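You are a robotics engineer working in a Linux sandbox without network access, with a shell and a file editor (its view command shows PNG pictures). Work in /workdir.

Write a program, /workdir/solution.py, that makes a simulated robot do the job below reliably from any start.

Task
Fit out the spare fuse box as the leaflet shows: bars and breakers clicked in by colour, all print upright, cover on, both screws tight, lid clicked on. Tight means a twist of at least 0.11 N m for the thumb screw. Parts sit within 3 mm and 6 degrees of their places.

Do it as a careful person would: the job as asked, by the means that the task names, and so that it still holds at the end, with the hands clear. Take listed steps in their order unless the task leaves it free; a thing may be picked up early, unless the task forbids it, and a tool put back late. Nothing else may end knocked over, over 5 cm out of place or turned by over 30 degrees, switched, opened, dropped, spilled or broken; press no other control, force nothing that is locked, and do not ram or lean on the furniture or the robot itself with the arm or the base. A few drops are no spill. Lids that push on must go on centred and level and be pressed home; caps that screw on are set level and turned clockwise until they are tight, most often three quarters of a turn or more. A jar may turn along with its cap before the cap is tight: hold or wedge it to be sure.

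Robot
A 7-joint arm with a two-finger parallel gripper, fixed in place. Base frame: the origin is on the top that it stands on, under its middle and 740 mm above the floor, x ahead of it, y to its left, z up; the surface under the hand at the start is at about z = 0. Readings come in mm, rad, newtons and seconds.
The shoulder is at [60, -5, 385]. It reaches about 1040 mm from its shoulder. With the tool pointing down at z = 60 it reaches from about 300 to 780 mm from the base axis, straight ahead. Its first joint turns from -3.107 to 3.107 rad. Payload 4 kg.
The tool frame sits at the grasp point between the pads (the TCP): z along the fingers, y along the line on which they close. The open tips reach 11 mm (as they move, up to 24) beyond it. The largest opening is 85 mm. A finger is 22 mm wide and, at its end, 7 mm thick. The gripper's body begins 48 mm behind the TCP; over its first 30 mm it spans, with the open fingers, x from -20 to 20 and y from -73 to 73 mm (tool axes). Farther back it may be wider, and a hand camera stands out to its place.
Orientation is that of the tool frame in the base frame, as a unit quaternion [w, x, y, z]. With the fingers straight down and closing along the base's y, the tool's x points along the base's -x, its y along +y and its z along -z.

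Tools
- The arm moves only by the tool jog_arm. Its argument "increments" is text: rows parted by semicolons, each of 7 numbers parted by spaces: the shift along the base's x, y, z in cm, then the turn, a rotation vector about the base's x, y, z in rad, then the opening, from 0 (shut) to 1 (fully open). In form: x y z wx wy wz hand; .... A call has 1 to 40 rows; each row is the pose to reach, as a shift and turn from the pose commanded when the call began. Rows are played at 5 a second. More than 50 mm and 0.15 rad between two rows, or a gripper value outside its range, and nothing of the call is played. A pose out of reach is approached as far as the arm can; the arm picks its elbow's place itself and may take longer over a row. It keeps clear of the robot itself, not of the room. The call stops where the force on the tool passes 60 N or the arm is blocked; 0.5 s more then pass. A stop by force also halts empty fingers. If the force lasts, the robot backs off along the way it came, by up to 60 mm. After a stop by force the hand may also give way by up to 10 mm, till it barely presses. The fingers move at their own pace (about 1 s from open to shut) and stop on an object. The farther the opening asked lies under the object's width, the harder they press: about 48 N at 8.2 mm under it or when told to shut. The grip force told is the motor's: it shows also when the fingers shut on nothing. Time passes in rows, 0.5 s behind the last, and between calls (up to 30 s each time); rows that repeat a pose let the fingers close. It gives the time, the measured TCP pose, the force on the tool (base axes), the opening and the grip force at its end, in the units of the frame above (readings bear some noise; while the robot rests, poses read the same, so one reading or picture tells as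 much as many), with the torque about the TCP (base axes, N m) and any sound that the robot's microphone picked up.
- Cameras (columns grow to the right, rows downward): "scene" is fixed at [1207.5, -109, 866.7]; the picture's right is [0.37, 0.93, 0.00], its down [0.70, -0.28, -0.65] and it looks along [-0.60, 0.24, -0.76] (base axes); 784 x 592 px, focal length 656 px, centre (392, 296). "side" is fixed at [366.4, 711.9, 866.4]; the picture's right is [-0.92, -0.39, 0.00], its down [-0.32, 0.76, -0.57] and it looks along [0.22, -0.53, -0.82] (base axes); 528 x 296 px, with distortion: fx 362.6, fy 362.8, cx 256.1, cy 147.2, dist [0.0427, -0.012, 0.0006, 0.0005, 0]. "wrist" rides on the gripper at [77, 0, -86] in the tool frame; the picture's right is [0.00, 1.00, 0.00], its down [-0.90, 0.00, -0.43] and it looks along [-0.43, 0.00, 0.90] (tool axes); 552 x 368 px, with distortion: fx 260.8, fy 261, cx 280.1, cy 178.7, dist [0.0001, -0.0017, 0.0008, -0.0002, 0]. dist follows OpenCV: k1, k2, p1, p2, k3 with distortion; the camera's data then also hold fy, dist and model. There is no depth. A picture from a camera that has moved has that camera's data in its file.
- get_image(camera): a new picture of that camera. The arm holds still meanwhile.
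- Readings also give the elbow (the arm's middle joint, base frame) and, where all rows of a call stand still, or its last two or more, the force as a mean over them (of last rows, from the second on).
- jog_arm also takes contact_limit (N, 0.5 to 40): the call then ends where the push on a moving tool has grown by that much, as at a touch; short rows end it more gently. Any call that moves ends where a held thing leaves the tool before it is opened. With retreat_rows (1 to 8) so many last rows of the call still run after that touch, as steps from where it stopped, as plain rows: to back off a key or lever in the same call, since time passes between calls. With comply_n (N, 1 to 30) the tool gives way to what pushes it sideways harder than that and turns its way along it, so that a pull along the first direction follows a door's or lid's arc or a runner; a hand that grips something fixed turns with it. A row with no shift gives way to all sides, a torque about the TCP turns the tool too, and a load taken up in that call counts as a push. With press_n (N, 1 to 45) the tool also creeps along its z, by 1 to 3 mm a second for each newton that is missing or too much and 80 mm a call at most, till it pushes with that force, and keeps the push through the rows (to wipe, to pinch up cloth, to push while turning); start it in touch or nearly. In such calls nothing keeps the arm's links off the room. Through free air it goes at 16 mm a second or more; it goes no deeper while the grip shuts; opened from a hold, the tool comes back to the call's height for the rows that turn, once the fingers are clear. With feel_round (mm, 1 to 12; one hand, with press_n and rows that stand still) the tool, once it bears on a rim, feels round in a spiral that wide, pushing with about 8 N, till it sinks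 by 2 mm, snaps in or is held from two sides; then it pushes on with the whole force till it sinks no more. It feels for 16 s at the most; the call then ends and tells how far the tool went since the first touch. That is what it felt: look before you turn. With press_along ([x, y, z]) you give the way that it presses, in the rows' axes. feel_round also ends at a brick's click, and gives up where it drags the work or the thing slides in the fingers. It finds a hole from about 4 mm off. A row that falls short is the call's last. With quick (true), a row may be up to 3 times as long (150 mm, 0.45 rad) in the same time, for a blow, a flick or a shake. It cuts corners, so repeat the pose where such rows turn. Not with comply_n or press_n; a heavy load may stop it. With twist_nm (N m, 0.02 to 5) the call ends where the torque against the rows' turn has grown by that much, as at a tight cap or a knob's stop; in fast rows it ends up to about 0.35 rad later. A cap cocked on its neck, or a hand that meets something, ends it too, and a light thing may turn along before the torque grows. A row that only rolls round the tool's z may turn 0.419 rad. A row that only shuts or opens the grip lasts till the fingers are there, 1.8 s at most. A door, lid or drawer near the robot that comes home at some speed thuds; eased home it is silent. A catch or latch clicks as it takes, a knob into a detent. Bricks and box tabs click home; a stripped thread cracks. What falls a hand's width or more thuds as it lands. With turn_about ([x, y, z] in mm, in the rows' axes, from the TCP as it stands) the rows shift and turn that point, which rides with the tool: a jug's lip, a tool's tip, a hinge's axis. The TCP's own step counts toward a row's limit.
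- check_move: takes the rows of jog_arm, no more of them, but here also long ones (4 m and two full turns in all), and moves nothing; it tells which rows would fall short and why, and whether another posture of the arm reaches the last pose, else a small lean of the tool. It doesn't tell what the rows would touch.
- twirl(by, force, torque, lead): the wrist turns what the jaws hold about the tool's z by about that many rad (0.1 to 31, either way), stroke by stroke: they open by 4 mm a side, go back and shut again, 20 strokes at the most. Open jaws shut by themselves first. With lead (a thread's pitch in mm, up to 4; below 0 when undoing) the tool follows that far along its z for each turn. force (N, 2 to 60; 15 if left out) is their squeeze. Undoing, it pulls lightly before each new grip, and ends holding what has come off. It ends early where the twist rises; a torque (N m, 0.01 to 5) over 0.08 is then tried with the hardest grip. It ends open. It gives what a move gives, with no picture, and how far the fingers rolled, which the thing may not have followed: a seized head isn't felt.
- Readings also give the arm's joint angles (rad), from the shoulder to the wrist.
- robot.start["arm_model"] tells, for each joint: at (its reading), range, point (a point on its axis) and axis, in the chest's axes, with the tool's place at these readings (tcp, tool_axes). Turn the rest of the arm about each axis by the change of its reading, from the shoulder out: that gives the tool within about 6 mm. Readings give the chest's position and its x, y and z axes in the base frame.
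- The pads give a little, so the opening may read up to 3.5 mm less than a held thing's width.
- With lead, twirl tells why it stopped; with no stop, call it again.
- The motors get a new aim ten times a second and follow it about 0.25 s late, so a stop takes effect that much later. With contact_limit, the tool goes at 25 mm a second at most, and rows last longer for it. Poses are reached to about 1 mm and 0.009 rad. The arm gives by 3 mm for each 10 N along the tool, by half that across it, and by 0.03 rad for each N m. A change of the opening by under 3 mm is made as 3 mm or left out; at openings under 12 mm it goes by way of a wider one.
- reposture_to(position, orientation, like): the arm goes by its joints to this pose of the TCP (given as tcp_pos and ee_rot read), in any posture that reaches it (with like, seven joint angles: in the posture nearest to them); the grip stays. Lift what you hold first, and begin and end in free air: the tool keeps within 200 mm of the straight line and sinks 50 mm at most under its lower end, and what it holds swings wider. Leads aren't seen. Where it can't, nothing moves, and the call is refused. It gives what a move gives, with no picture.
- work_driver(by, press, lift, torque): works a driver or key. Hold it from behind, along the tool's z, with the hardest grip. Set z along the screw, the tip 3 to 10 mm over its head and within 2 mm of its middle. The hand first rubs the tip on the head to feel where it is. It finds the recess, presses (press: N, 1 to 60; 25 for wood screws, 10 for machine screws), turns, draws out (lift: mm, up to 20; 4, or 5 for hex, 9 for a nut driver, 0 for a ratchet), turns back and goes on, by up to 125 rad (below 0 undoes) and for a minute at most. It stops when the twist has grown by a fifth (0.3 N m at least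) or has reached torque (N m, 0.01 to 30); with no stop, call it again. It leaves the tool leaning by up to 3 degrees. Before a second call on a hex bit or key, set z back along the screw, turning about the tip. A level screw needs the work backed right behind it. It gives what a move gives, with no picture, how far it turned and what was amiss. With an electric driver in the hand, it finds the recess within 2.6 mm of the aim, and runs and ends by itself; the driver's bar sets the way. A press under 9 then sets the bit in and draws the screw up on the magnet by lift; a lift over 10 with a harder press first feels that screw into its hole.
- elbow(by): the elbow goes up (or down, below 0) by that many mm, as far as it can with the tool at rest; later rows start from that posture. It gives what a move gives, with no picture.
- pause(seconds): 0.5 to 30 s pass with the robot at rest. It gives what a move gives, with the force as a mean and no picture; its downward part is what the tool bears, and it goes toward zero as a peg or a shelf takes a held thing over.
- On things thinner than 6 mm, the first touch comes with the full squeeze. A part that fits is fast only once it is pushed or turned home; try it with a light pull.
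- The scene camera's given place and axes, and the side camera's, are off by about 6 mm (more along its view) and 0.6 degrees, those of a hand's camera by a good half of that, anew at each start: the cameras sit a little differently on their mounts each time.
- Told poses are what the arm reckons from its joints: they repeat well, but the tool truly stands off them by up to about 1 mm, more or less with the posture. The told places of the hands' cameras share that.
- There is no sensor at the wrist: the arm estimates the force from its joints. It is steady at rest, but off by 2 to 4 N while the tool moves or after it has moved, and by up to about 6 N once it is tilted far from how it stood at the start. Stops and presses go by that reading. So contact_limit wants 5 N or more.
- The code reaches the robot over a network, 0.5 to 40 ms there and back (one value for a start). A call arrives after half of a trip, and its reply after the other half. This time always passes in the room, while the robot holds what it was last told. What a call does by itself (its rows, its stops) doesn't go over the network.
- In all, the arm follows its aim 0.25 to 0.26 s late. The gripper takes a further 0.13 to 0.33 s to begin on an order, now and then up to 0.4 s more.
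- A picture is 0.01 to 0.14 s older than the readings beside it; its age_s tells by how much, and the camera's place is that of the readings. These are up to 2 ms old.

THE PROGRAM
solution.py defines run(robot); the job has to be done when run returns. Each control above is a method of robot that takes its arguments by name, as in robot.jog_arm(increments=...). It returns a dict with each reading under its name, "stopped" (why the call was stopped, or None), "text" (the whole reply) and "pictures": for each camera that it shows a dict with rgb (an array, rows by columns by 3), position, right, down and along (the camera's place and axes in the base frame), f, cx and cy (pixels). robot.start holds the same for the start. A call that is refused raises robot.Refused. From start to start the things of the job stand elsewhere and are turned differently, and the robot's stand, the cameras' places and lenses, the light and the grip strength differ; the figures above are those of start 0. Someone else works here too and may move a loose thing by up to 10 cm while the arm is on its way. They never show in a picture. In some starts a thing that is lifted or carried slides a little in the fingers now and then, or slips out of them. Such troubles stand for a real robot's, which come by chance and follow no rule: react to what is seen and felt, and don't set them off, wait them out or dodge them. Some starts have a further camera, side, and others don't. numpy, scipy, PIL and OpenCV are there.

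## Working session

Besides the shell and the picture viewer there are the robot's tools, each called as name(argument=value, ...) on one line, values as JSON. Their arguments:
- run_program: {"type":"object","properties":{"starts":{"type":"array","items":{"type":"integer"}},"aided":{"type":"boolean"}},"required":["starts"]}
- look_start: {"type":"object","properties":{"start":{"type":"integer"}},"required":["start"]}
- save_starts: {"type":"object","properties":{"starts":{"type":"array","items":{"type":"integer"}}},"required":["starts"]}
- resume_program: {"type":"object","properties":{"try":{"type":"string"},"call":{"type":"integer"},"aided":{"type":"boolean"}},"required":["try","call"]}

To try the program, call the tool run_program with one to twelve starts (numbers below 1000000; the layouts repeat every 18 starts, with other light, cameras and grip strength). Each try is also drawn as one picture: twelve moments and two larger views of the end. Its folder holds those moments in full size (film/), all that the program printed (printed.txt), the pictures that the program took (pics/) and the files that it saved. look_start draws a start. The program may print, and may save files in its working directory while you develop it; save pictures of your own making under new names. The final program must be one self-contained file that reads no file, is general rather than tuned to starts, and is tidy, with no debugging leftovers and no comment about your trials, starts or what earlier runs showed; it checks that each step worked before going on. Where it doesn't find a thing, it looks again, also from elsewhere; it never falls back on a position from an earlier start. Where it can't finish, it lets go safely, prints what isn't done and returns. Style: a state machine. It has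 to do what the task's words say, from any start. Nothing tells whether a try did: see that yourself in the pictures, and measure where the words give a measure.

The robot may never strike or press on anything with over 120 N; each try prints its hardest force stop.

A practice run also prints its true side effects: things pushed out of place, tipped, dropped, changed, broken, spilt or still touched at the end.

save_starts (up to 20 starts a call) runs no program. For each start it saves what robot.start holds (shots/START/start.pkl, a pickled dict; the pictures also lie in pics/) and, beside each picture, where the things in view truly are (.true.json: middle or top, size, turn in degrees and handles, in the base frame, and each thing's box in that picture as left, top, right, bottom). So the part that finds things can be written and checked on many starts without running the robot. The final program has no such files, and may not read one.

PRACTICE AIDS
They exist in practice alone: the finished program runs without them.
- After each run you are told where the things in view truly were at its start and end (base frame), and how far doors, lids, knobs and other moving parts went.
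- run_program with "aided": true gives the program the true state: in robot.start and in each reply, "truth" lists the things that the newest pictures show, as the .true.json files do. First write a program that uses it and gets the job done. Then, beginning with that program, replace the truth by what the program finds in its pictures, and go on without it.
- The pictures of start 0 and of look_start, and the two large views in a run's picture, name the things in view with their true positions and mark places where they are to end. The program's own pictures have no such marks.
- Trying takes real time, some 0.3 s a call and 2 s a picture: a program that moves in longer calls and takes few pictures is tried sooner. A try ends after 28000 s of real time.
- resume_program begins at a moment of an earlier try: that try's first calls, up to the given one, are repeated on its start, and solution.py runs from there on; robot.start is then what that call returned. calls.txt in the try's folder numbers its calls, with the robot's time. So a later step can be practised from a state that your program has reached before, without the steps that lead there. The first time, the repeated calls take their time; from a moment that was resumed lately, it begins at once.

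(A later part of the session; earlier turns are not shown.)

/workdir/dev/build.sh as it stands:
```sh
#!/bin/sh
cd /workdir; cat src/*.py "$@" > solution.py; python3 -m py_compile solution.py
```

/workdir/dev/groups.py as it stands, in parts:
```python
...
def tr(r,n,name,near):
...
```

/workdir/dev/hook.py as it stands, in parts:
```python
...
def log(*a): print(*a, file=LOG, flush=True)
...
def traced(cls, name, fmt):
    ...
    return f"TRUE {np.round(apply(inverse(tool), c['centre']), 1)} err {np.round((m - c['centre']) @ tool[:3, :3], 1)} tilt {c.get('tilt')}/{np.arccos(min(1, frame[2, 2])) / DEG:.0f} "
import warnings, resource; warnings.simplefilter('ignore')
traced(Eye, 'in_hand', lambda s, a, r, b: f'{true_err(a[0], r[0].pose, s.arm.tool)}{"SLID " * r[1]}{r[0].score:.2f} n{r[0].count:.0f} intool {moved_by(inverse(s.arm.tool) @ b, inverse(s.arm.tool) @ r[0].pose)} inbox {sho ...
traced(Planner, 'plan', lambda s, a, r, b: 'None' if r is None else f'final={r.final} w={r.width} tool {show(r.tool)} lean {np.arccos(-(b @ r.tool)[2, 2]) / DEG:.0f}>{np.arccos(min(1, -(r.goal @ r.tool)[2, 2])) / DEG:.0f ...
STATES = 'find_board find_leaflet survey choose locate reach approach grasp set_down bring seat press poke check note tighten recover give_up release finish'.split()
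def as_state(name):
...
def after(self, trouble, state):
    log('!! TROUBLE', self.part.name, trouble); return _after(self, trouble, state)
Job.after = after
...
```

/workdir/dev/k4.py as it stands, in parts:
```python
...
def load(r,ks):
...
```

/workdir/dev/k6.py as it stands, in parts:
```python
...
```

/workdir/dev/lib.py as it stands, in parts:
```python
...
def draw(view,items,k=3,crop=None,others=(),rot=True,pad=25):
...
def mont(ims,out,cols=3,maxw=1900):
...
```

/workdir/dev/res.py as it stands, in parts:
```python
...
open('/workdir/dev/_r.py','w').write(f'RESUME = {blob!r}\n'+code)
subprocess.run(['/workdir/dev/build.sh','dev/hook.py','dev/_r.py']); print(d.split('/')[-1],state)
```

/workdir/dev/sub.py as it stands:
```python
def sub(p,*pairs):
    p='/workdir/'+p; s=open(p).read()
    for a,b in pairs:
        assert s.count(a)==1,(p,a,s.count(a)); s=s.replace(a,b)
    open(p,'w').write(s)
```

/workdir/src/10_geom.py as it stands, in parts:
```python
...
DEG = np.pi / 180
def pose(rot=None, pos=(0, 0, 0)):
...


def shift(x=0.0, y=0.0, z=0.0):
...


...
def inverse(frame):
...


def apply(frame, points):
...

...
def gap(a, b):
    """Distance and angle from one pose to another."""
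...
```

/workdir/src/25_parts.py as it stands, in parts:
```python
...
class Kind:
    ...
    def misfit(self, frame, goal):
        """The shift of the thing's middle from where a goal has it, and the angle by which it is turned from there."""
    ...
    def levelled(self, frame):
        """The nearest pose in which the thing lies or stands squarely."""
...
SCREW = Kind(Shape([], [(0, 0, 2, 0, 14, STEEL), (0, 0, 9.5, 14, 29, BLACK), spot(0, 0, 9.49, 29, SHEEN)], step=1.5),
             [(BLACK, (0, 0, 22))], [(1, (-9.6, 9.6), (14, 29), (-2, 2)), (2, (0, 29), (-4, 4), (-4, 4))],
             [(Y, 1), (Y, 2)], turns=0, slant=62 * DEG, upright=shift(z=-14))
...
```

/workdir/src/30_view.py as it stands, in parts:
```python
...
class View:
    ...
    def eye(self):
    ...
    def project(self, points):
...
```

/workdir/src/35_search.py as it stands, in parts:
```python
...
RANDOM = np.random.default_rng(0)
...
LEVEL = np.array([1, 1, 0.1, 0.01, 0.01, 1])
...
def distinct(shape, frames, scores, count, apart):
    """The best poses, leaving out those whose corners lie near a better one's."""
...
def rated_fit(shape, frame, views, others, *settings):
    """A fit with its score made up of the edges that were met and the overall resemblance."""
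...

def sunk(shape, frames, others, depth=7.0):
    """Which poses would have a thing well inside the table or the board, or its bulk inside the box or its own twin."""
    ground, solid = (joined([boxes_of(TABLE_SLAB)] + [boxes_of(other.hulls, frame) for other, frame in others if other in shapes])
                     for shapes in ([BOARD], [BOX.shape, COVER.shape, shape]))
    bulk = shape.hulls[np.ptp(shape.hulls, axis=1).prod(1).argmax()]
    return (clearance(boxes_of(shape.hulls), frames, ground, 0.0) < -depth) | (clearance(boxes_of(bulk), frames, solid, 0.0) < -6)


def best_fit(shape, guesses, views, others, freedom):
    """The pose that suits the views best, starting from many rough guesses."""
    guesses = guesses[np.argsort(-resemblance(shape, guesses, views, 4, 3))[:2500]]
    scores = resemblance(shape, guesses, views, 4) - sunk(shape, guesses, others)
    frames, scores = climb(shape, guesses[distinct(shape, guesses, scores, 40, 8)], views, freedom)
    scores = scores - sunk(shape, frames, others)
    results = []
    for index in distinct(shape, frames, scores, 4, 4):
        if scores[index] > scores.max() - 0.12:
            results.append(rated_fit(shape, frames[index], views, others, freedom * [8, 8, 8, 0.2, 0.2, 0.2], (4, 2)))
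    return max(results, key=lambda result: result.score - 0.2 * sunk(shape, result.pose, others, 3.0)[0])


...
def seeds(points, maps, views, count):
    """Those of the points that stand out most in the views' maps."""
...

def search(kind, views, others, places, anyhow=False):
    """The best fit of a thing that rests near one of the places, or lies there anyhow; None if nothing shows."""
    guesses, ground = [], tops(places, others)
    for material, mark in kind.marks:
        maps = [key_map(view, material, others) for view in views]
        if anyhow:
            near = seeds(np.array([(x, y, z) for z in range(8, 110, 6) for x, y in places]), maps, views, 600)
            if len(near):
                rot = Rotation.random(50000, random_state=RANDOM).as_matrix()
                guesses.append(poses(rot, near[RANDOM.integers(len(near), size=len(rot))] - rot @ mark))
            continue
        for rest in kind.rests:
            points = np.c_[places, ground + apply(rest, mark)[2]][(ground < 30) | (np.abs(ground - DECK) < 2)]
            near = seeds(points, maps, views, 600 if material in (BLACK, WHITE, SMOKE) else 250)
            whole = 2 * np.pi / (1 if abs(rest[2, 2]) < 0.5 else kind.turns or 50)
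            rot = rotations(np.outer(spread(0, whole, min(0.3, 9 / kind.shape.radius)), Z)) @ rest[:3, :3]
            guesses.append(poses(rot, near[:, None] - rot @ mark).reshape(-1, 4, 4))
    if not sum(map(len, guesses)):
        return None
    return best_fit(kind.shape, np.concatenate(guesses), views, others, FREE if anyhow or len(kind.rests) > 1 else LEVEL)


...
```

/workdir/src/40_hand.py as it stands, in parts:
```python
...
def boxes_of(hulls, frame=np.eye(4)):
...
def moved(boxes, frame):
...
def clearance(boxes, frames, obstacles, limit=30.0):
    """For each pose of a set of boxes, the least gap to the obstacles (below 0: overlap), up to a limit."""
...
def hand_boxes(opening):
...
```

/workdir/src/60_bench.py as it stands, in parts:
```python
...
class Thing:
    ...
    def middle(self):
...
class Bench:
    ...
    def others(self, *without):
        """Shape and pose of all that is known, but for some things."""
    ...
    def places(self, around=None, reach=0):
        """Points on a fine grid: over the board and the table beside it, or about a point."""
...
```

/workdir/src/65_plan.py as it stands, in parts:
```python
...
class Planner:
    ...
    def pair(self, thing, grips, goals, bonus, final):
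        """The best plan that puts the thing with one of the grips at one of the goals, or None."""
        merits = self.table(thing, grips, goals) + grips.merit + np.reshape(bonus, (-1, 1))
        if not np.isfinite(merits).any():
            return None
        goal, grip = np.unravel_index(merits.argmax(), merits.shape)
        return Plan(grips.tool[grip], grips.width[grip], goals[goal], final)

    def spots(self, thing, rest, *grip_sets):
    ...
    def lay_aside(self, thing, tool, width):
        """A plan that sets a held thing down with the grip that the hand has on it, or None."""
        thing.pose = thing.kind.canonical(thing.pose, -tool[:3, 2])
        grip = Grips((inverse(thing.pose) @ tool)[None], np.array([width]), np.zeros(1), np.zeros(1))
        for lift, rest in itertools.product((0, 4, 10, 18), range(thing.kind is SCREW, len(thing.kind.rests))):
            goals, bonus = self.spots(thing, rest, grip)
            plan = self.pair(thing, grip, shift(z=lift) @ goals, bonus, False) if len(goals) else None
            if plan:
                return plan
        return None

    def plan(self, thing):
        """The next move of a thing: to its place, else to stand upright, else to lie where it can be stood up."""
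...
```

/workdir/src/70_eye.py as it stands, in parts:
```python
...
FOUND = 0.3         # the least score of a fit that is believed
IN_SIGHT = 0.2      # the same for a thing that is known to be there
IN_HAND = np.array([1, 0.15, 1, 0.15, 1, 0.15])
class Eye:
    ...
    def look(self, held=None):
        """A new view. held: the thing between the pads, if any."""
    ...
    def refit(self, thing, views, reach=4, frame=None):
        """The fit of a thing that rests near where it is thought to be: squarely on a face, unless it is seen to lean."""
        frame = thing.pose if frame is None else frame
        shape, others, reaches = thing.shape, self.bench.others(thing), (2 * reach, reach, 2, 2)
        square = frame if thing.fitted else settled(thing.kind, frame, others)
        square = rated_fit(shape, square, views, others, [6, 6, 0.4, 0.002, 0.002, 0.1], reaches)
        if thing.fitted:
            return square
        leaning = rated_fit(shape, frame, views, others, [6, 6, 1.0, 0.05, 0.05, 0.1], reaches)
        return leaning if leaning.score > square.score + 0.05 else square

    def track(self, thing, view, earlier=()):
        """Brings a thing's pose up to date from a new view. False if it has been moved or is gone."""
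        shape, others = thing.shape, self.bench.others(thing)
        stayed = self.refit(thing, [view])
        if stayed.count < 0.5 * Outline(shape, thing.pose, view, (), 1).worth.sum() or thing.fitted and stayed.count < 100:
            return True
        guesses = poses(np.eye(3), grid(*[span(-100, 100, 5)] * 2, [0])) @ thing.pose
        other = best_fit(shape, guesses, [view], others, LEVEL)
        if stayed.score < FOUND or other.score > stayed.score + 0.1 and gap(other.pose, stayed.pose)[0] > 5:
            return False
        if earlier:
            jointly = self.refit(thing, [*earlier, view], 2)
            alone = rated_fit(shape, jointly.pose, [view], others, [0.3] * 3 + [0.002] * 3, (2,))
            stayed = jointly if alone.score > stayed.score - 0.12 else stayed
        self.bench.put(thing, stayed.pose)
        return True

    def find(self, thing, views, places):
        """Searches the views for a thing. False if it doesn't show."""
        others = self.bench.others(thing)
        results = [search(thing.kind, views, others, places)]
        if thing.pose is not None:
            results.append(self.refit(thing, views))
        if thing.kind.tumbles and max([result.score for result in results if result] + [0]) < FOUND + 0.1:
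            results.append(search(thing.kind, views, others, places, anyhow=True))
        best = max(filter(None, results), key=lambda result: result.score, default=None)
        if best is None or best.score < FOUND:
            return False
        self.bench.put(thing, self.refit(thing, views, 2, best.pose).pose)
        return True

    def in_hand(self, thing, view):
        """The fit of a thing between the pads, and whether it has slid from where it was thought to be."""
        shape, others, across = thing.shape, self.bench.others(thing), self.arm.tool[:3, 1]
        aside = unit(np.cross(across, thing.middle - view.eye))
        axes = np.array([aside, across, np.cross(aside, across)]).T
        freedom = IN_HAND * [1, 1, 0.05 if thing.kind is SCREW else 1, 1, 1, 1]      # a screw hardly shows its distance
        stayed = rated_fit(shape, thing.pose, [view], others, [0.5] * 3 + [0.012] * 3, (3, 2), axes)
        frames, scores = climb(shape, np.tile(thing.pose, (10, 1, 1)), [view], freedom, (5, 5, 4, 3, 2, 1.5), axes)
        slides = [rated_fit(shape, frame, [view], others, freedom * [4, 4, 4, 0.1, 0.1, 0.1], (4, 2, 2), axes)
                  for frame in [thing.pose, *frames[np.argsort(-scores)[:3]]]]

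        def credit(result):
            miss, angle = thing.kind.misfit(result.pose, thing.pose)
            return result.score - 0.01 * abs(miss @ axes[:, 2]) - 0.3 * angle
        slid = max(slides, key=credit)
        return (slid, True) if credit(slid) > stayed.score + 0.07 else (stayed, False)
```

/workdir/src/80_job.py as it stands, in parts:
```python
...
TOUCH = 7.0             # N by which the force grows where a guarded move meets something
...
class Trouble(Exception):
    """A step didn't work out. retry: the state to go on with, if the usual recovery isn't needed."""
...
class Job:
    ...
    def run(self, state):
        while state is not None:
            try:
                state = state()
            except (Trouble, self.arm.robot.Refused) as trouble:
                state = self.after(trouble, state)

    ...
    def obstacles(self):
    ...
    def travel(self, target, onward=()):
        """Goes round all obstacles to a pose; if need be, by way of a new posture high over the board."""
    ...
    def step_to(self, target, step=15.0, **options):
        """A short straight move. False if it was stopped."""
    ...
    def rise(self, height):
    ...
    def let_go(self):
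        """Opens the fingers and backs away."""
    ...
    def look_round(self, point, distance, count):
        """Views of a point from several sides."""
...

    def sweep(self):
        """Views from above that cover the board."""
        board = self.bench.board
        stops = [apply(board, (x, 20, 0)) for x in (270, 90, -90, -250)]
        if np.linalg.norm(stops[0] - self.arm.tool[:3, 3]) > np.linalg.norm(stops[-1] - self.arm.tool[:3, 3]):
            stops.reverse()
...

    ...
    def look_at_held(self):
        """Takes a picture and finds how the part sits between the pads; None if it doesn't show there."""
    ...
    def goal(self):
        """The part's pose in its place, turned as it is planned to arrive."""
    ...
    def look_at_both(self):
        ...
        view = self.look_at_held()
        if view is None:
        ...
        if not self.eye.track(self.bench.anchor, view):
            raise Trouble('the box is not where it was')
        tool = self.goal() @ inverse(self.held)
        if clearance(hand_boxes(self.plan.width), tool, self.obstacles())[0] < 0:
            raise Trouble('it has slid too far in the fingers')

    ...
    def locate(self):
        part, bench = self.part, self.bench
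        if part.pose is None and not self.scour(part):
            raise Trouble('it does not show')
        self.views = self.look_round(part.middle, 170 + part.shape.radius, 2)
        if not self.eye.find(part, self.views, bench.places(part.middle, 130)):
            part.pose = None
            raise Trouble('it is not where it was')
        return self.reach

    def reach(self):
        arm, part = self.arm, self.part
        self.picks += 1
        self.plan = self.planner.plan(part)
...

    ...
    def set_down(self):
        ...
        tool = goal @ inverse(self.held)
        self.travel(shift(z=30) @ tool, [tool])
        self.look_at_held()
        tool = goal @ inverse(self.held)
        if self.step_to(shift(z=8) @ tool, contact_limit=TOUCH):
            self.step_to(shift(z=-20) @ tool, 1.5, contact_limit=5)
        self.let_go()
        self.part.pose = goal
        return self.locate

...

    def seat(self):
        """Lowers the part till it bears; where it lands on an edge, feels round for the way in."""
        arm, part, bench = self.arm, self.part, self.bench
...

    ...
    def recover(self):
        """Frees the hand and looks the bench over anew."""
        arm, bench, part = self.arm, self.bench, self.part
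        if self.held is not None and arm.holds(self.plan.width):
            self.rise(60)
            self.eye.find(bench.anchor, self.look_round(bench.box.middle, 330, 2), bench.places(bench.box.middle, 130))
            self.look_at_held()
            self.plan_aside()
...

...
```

```bash
cd /workdir; export OMP_NUM_THREADS=1 OPENBLAS_NUM_THREADS=1; cat > /tmp/e.py <<'E'
exec(open('/workdir/dev/sub.py').read())
sub('src/35_search.py',("def best_fit(shape, guesses, views, others, freedom):\n    \"\"\"The pose that suits the views best, starting from many rough guesses.\"\"\"",
"def best_fits(shape, guesses, views, others, freedom):\n    \"\"\"The few poses that suit the views best, starting from many rough guesses.\"\"\""),
("""    results = []
    for index in distinct(shape, frames, scores, 4, 4):
        if scores[index] > scores.max() - 0.12:
            results.append(rated_fit(shape, frames[index], views, others, freedom * [8, 8, 8, 0.2, 0.2, 0.2], (4, 2)))
    return max(results, key=lambda result: result.score - 0.2 * sunk(shape, result.pose, others, 3.0)[0])
""","""    return [rated_fit(shape, frames[index], views, others, freedom * [8, 8, 8, 0.2, 0.2, 0.2], (4, 2))
            for index in distinct(shape, frames, scores, 5, 4) if scores[index] > scores.max() - 0.15]
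"""),
("""def search(kind, views, others, places, anyhow=False):
    \"\"\"The best fit of a thing that rests near one of the places, or lies there anyhow; None if nothing shows.\"\"\"
""","""def credit(kind, result, others):
    \"\"\"A fit's score, less something if the thing would lean or be sunk in the ground.\"\"\"
    leaning = min(1, gap(result.pose, kind.levelled(result.pose))[1] / 0.4)
    return result.score - 0.07 * leaning - 0.2 * sunk(kind.shape, result.pose, others, 3.0)[0]


def search(kind, views, others, places, anyhow=False):
    \"\"\"The best fits of a thing that rests near one of the places, or lies there anyhow.\"\"\"
"""),
("""        return None
    return best_fit(kind""","""        return []
    return best_fits(kind"""))
sub('src/70_eye.py',("""        other = best_fit(shape, guesses, [view], others, LEVEL)
""","""        other = max(best_fits(shape, guesses, [view], others, LEVEL), key=lambda result: result.score)
"""),
("""    def find(self, thing, views, places):
""","""    def find(self, thing, views, places, least=FOUND):
"""),
("results = [search(thing.kind, views, others, places)]","results = search(thing.kind, views, others, places)"),
("""for result in results if result] + [0]) < FOUND + 0.1:
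            results.append(search(thing.kind, views, others, places, anyhow=True))
        best = max(filter(None, results), key=lambda result: result.score, default=None)
        if best is None or best.score < FOUND:
""","""for result in results], default=0) < CLEARLY:
            results += search(thing.kind, views, others, places, anyhow=True)
        best = max(results, key=lambda result: credit(thing.kind, result, others), default=None)
        if best is None or best.score < least:
"""),
("IN_SIGHT = 0.2 ","CLEARLY = 0.42      # the same where nothing speaks for it\nIN_SIGHT = 0.2 "),
("""    def in_hand(self, thing, view):
""","""    def glance(self, views, part):
        \"\"\"Looks anew for the other things that the views should show and don't. True if one has been moved.\"\"\"
        bench, changed = self.bench, False
        for thing in bench.things:
            if thing is not part and thing.pose is not None and (thing is bench.anchor or not thing.fitted):
                stayed = rated_fit(thing.shape, thing.pose, views, bench.others(thing), [3, 3, 1, 0.01, 0.01, 0.03], (4, 2))
                if stayed.count > 40 and stayed.score < FOUND and self.find(thing, views, bench.places(thing.middle, 130), CLEARLY):
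                    changed |= np.linalg.norm(thing.kind.misfit(thing.pose, stayed.pose)[0]) > 5
        return changed

    def in_hand(self, thing, view):
"""),
("""        def credit(result):
            miss, angle""","""        def belief(result):
            miss, angle"""),("key=credit)\n        return (slid, True) if credit(slid)","key=belief)\n        return (slid, True) if belief(slid)"))
sub('src/65_plan.py',("""        if not np.isfinite(merits).any():
            return None
""","""        if not np.isfinite(merits).any():
            return None
        whim = 0.03 * min(thing.setbacks, 5)      # so that what went wrong isn't tried in just the same way
        merits += whim * (RANDOM.normal(size=grips.group.max() + 1)[grips.group] + RANDOM.normal(size=(len(goals), 1)))
"""),("np.zeros(1), np.zeros(1))","np.zeros(1), np.zeros(1, int))"))
sub('src/80_job.py',("""            except (Trouble, self.arm.robot.Refused) as trouble:
""","""            except Exception as trouble:      # a refused call or anything unforeseen is a setback like any other
"""),
("raise Trouble('the box is not where it was')\n        tool = self.goal() @ inverse(self.held)\n        if clearance(hand_boxes(self.plan.width), tool, self.obstacles())[0] < 0:",
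 "raise Trouble('the box is not where it was', self.find_box)\n        tool = self.goal() @ inverse(self.held)\n        if clearance(hand_boxes(self.plan.width), tool, self.obstacles())[0] < -1:"),
("""        self.views = self.look_round(part.middle, 170 + part.shape.radius, 2)
        if not self.eye.find(part, self.views, bench.places(part.middle, 130)):
            part.pose = None
            raise Trouble('it is not where it was')
""","""        if not self.look_for(part):
            part.pose = None
            raise Trouble('it is not where it was')
        self.eye.glance(self.views, part)
"""),
("        part, bench = self.part, self.bench\n        if part.pose is None and","        part = self.part\n        if part.pose is None and"),
("""        views = self.look_round(part.middle, 170 + part.shape.radius, 2)
        found = self.eye.find(part, views, self.bench.places(part.middle, 130))
""","""        found = self.look_for(part)
"""),
("""    def sweep(self):
""","""    def look_for(self, thing):
        \"\"\"Looks closely at where a thing is thought to be. False if it doesn't show near there.\"\"\"
        self.views = self.look_round(thing.middle, 150 + 1.15 * thing.shape.radius, 3 if thing.kind is SCREW else 2)
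        return self.eye.find(thing, self.views, self.bench.places(thing.middle, 130))

    def sweep(self):
"""),
("""        self.travel(shift(z=30) @ tool, [tool])
        self.look_at_held()
        tool = goal @ inverse(self.held)
        if self.step_to(shift(z=8) @ tool, contact_limit=TOUCH):
            self.step_to(shift(z=-20) @ tool, 1.5, contact_limit=5)
        self.let_go()
""","""        self.travel(shift(z=70) @ tool, [tool])
        if self.eye.glance([self.look_at_held() or self.look()], self.part):
            raise Trouble('something has been moved near its spot')
        tool = goal @ inverse(self.held)
        if self.step_to(shift(z=8) @ tool, contact_limit=TOUCH):
            self.step_to(shift(z=-20) @ tool, 1.5, contact_limit=5)
        if self.arm.tool[2, 3] > tool[2, 3] + 12:
            raise Trouble('it met something over its spot')
        self.let_go()
"""),
("""    def seat(self):
""","""    def find_box(self):
        self.rise(60)
        if not self.look_for(self.bench.anchor):
            raise Trouble('the box does not show')
        return self.bring

    def seat(self):
"""),
("""            self.eye.find(bench.anchor, self.look_round(bench.box.middle, 330, 2), bench.places(bench.box.middle, 130))
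""","""            self.eye.glance(self.look_round(self.plan.goal[:3, 3], 330, 2), part)
"""),("        arm, bench, part = self.arm, self.bench, self.part\n        if self.held is not None and arm.holds","        arm, part = self.arm, self.part\n        if self.held is not None and arm.holds"))
sub('dev/hook.py',("    log('!! TROUBLE', self.part.name, trouble);","    log('!! TROUBLE', self.part.name, trouble, '' if isinstance(trouble, Trouble) else 'EXC ' + traceback.format_exc());"),("set_down bring seat","set_down bring find_box seat"),
("import warnings,","traced(Eye, 'glance', lambda s, a, r, b: r)\nimport warnings,"))
E
python3 /tmp/e.py; dev/build.sh dev/hook.py; (python3 dev/k6.py 026_start0 > /tmp/a.txt 2>&1 &) ; python3 dev/k4.py 026_start4 026_start10; sleep 20; cat /tmp/a.txt
```

```text
4 10 locate blue bar True [0.4 0.2 4.2] tilt 129/110 0.55
4 138 check left screw True [-0.2  0.7  1.1] tilt 0/4 0.77
4 152 check right screw True [-0.7  0.4 -0.2] tilt 0/1 0.81
026_start4 21 median [-0.18  0.4  -0.01  0.71]
10 26 locate green bar True [ 0.8  0.6 -0.2] tilt 124/117 0.80
10 141 check left screw True [ 1.1 -0.3  0.4] tilt 0/5 0.76
10 159 check right screw True [ 0.4  0.6 -0.4] tilt 0/2 0.76
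026_start10 21 median [ 0.93  0.3  -0.24  0.71]
0 172 90  | 90/55 90/55 0.60 0.51 [ 0.9  0.2 -0.2] | 90/57 90/56 0.58 0.00 [ 1.1  0.1 -0.1]
0 177 90  | 90/54 90/52 0.50 0.55 [ 0.2 -0.7 -1.8] | 90/56 90/56 0.54 0.55 [ 0.9 -0.3 -0.3]
0 182 90  | 90/56 90/56 0.53 0.51 [ 0.9 -0.2 -0.1] | 90/57 90/57 0.55 0.53 [ 1.  -0.3 -0.3]
0 187 90  | 90/54 90/53 0.50 0.51 [ 0.6 -0.  -0.2] | 90/56 90/56 0.55 0.52 [ 0.9 -0.3  0. ]
0 192 90  | 90/55 90/55 0.53 0.50 [ 0.8 -0.5 -1.2] | 90/57 90/56 0.55 0.53 [ 1.1 -0.2 -0.1]
0 203 0  | 0/-71 0/-77 0.63 0.57 [ 1.7 -0.4  0.3] | 0/-137 0/-144 0.62 0.55 [ 1.7 -0.4  0.1]
0 216 90  | 90/-40 90/-40 0.56 0.47 [ 0.5  0.5 -0.6] | 90/-41 90/-41 0.56 0.52 [ 0.5  0.5 -0.7]
0 223 90  | 93/-89 90/-90 0.60 0.58 [ 0.3 -0.8 -0.3] | 90/-89 90/-89 0.58 0.56 [ 0.4 -0.4 -0.5]
```

```bash
cd /workdir; export OMP_NUM_THREADS=1 OPENBLAS_NUM_THREADS=1; cat > /tmp/e.py <<'E'
exec(open('/workdir/dev/k4.py').read().split("if __name__")[0])
vs,e,p=load('026_start4',[10,11]); o=e.bench.others(p); x=tr('026_start4',10,p.name,p.middle); print(x)
f=lambda q:f"{q.score:.2f} {credit(p.kind,q,o):.2f} tilt {np.arccos(q.pose[2,2])/DEG:.0f} {(apply(q.pose,p.shape.middle)-x['centre']).round(1)}"
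for rep in range(2):
    R=search(p.kind,vs,o,e.bench.places(p.middle,130))+[e.refit(p,vs)]; print([f(q) for q in R])
R2=search(p.kind,vs,o,e.bench.places(p.middle,130),True); print([f(q) for q in R2])
ims=[]
for q in (max(R,key=lambda q:q.score),max(R2,key=lambda q:q.score)):
  for v in vs:
    c=v.project(p.middle[None])[0]; ims.append(draw(v,[(p.shape,q.pose)],4,[c[0]-55,c[1]-55,c[0]+55,c[1]+55],o))
mont(ims,'v/o.png',4)
E
python3 /tmp/e.py
```

```text
{'name': 'blue neutral bar', 'centre': [745.0, 31.0, 10.0], 'size': [56.0, 12.0, 23.0], 'yaw': 133.0, 'tilt': 129, 'foot_top_z': [-2.0, 22.0]}
['0.55 0.49 tilt 107 [ 0.2 -0.1  3.8]', '0.47 0.26 tilt 92 [ 1.4  1.3 -1.1]', '0.47 0.27 tilt 89 [ 1.6  1.5 -2. ]', '0.51 0.28 tilt 96 [0.5 1.5 1.1]', '0.54 0.27 tilt 112 [0.1 0.3 1.9]', '0.65 0.38 tilt 137 [-0.5  0.1 -2.1]']
['0.50 0.28 tilt 99 [1.1 0.9 1.4]', '0.54 0.47 tilt 111 [-0.3 -0.2  1.4]', '0.47 0.27 tilt 89 [ 1.6  1.5 -2. ]', '0.46 0.25 tilt 93 [ 1.3  1.2 -0.9]', '0.57 0.54 tilt 100 [1.1 0.9 2.8]', '0.65 0.38 tilt 137 [-0.5  0.1 -2.1]']
['0.75 0.68 tilt 131 [-0.1 -0.2  0.3]', '0.74 0.67 tilt 131 [-0.1 -0.2  0.3]', '0.75 0.68 tilt 131 [-0.1 -0.2  0.3]', '0.74 0.67 tilt 131 [-0.1 -0.2  0.2]', '0.52 0.45 tilt 154 [-0.8 -1.1  3.8]']
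```

View /workdir/v/o.png

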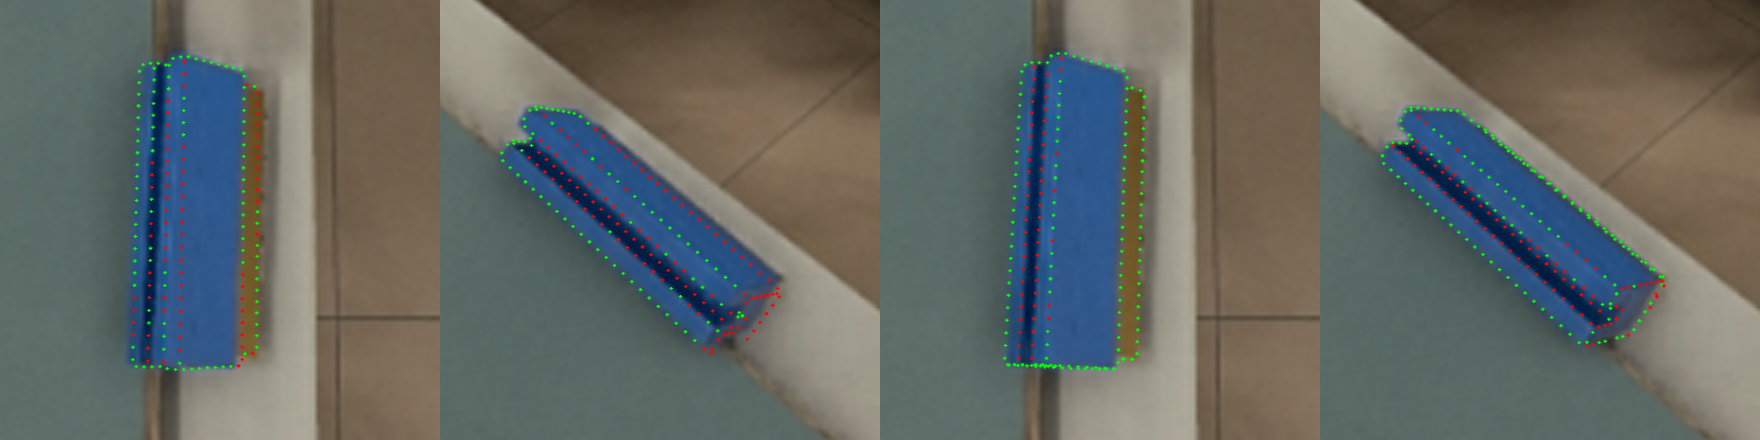

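```bash
cd /workdir; export OMP_NUM_THREADS=1 OPENBLAS_NUM_THREADS=1; cat > /tmp/e.py <<'E'
exec(open('/workdir/dev/sub.py').read())
sub('src/35_search.py',("def sunk(shape, frames, others, depth=7.0):","def sunk(shape, frames, others):"),
("Which poses would have a thing well inside the table or the board, or its bulk inside the box or its own twin.","For each pose, how deep a thing would be in the table or the board, or its bulk in the box or its own twin."),
("    return (clearance(boxes_of(shape.hulls), frames, ground, 0.0) < -depth) | (clearance(boxes_of(bulk), frames, solid, 0.0) < -6)",
 "    return -np.minimum(clearance(boxes_of(shape.hulls), frames, ground, 0.0), clearance(boxes_of(bulk), frames, solid, 0.0))"),
("views, 4) - sunk(shape, guesses, others)","views, 4) - (sunk(shape, guesses, others) > 6.5)"),
("scores = scores - sunk(shape, frames, others)","scores = scores - (sunk(shape, frames, others) > 6.5)"),
("0.2 * sunk(kind.shape, result.pose, others, 3.0)[0]","0.04 * max(0, sunk(kind.shape, result.pose, others)[0] - 2)"))
sub('src/70_eye.py',("""        if thing.kind.tumbles and max([result.score for result in results], default=0) < CLEARLY:
            results += search(thing.kind, views, others, places, anyhow=True)
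""","""        if thing.kind.tumbles:
            best = max(results, key=lambda result: result.score, default=None)
            if best is not None and best.score > CLEARLY:
                places = self.bench.places(apply(best.pose, thing.shape.middle), 10 + thing.shape.radius)
            results += search(thing.kind, views, others, places, anyhow=True)
"""))
E
python3 /tmp/e.py; dev/build.sh dev/hook.py; (python3 dev/k4.py 026_start0 026_start3 > /tmp/a.txt 2>&1 &) ; time python3 dev/k4.py 026_start4 026_start10 026_start14; sleep 20; cat /tmp/a.txt
```

```text
4 138 check left screw True [-0.1  0.6  1.1] tilt 0/4 0.77
4 140 locate right screw True [1.4 1.4 0.3] tilt 0/7 0.61
4 152 check right screw True [-0.7  0.5 -0.2] tilt 0/1 0.81
026_start4 21 median [-0.18  0.47 -0.01  0.72]
10 26 locate green bar True [0.9 0.6 0. ] tilt 124/117 0.82
10 141 check left screw True [ 0.8 -0.2  0.5] tilt 0/5 0.77
10 159 check right screw True [ 0.4  0.7 -0.3] tilt 0/3 0.78
026_start10 21 median [ 0.92  0.3  -0.24  0.71]
14 115 locate left screw True [ 1.8 -0.9 -0.6] tilt 0/7 0.54
14 130 check right screw True [ 0.  -0.7 -0.8] tilt 0/5 0.76
14 132 locate left screw True [ 1.8 -2.   1. ] tilt 0/0 0.55
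14 141 check left screw True [ 0.6 -0.6 -0.7] tilt 0/1 0.87
026_start14 19 median [ 0.49 -0.81 -0.31  0.66]
0 201 check left screw True [ 0.4  0.4 -1.1] tilt 0/2 0.73
0 214 check right screw True [118.5 -48.    4.5] tilt 0/90 0.33
0 232 check right screw True [ 0.9 -0.4 -0.8] tilt 0/2 0.84
026_start0 32 median [ 0.8  -0.36  0.01  0.64]
3 33 locate green bar True [ 1.7 -1.9  0.4] tilt 90/90 0.66
3 47 locate green bar True [ 1.9 -3.1  0.5] tilt 0/0 0.47
3 117 locate yellow breaker True [ 1.8 -1.7 -0.6] tilt 0/0 0.60
3 135 locate cover True [ 0.4 -2.1  1.4] tilt 0/0 0.62
3 145 check cover True [ 1.2 -1.7  1.9] tilt 0/0 0.72
3 163 check left screw True [ 1.2 -1.  -1.2] tilt 0/5 0.73
3 165 locate right screw True [ 1.6 -2.9 -0.1] tilt 90/90 0.68
3 174 check right screw True [ 0.5 -1.8 -0.8] tilt 90/90 0.65
3 185 check right screw True [ 0.3 -1.9 -0.9] tilt 90/90 0.71
026_start3 25 median [ 1.03 -1.73 -0.31  0.66]
real	1m14.713s
user	1m13.996s
sys	0m0.160s
```

```bash
cd /workdir; cat > /tmp/e.py <<'E'
exec(open('/workdir/dev/sub.py').read())
sub('src/70_eye.py',("""        leaning = rated_fit(shape, frame, views, others, [6, 6, 1.0, 0.05, 0.05, 0.1], reaches)
""","""        plumb = thing.kind is SCREW and frame[2, 2] > 0.9       # in a hole, at whatever depth
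        frame, lean = (thing.kind.levelled(frame), 0.002) if plumb else (frame, 0.05)
        leaning = rated_fit(shape, frame, views, others, [6, 6, 1.0, lean, lean, 0.1], reaches)
"""))
E
python3 /tmp/e.py; dev/build.sh dev/hook.py
```

```text
(no output)
```

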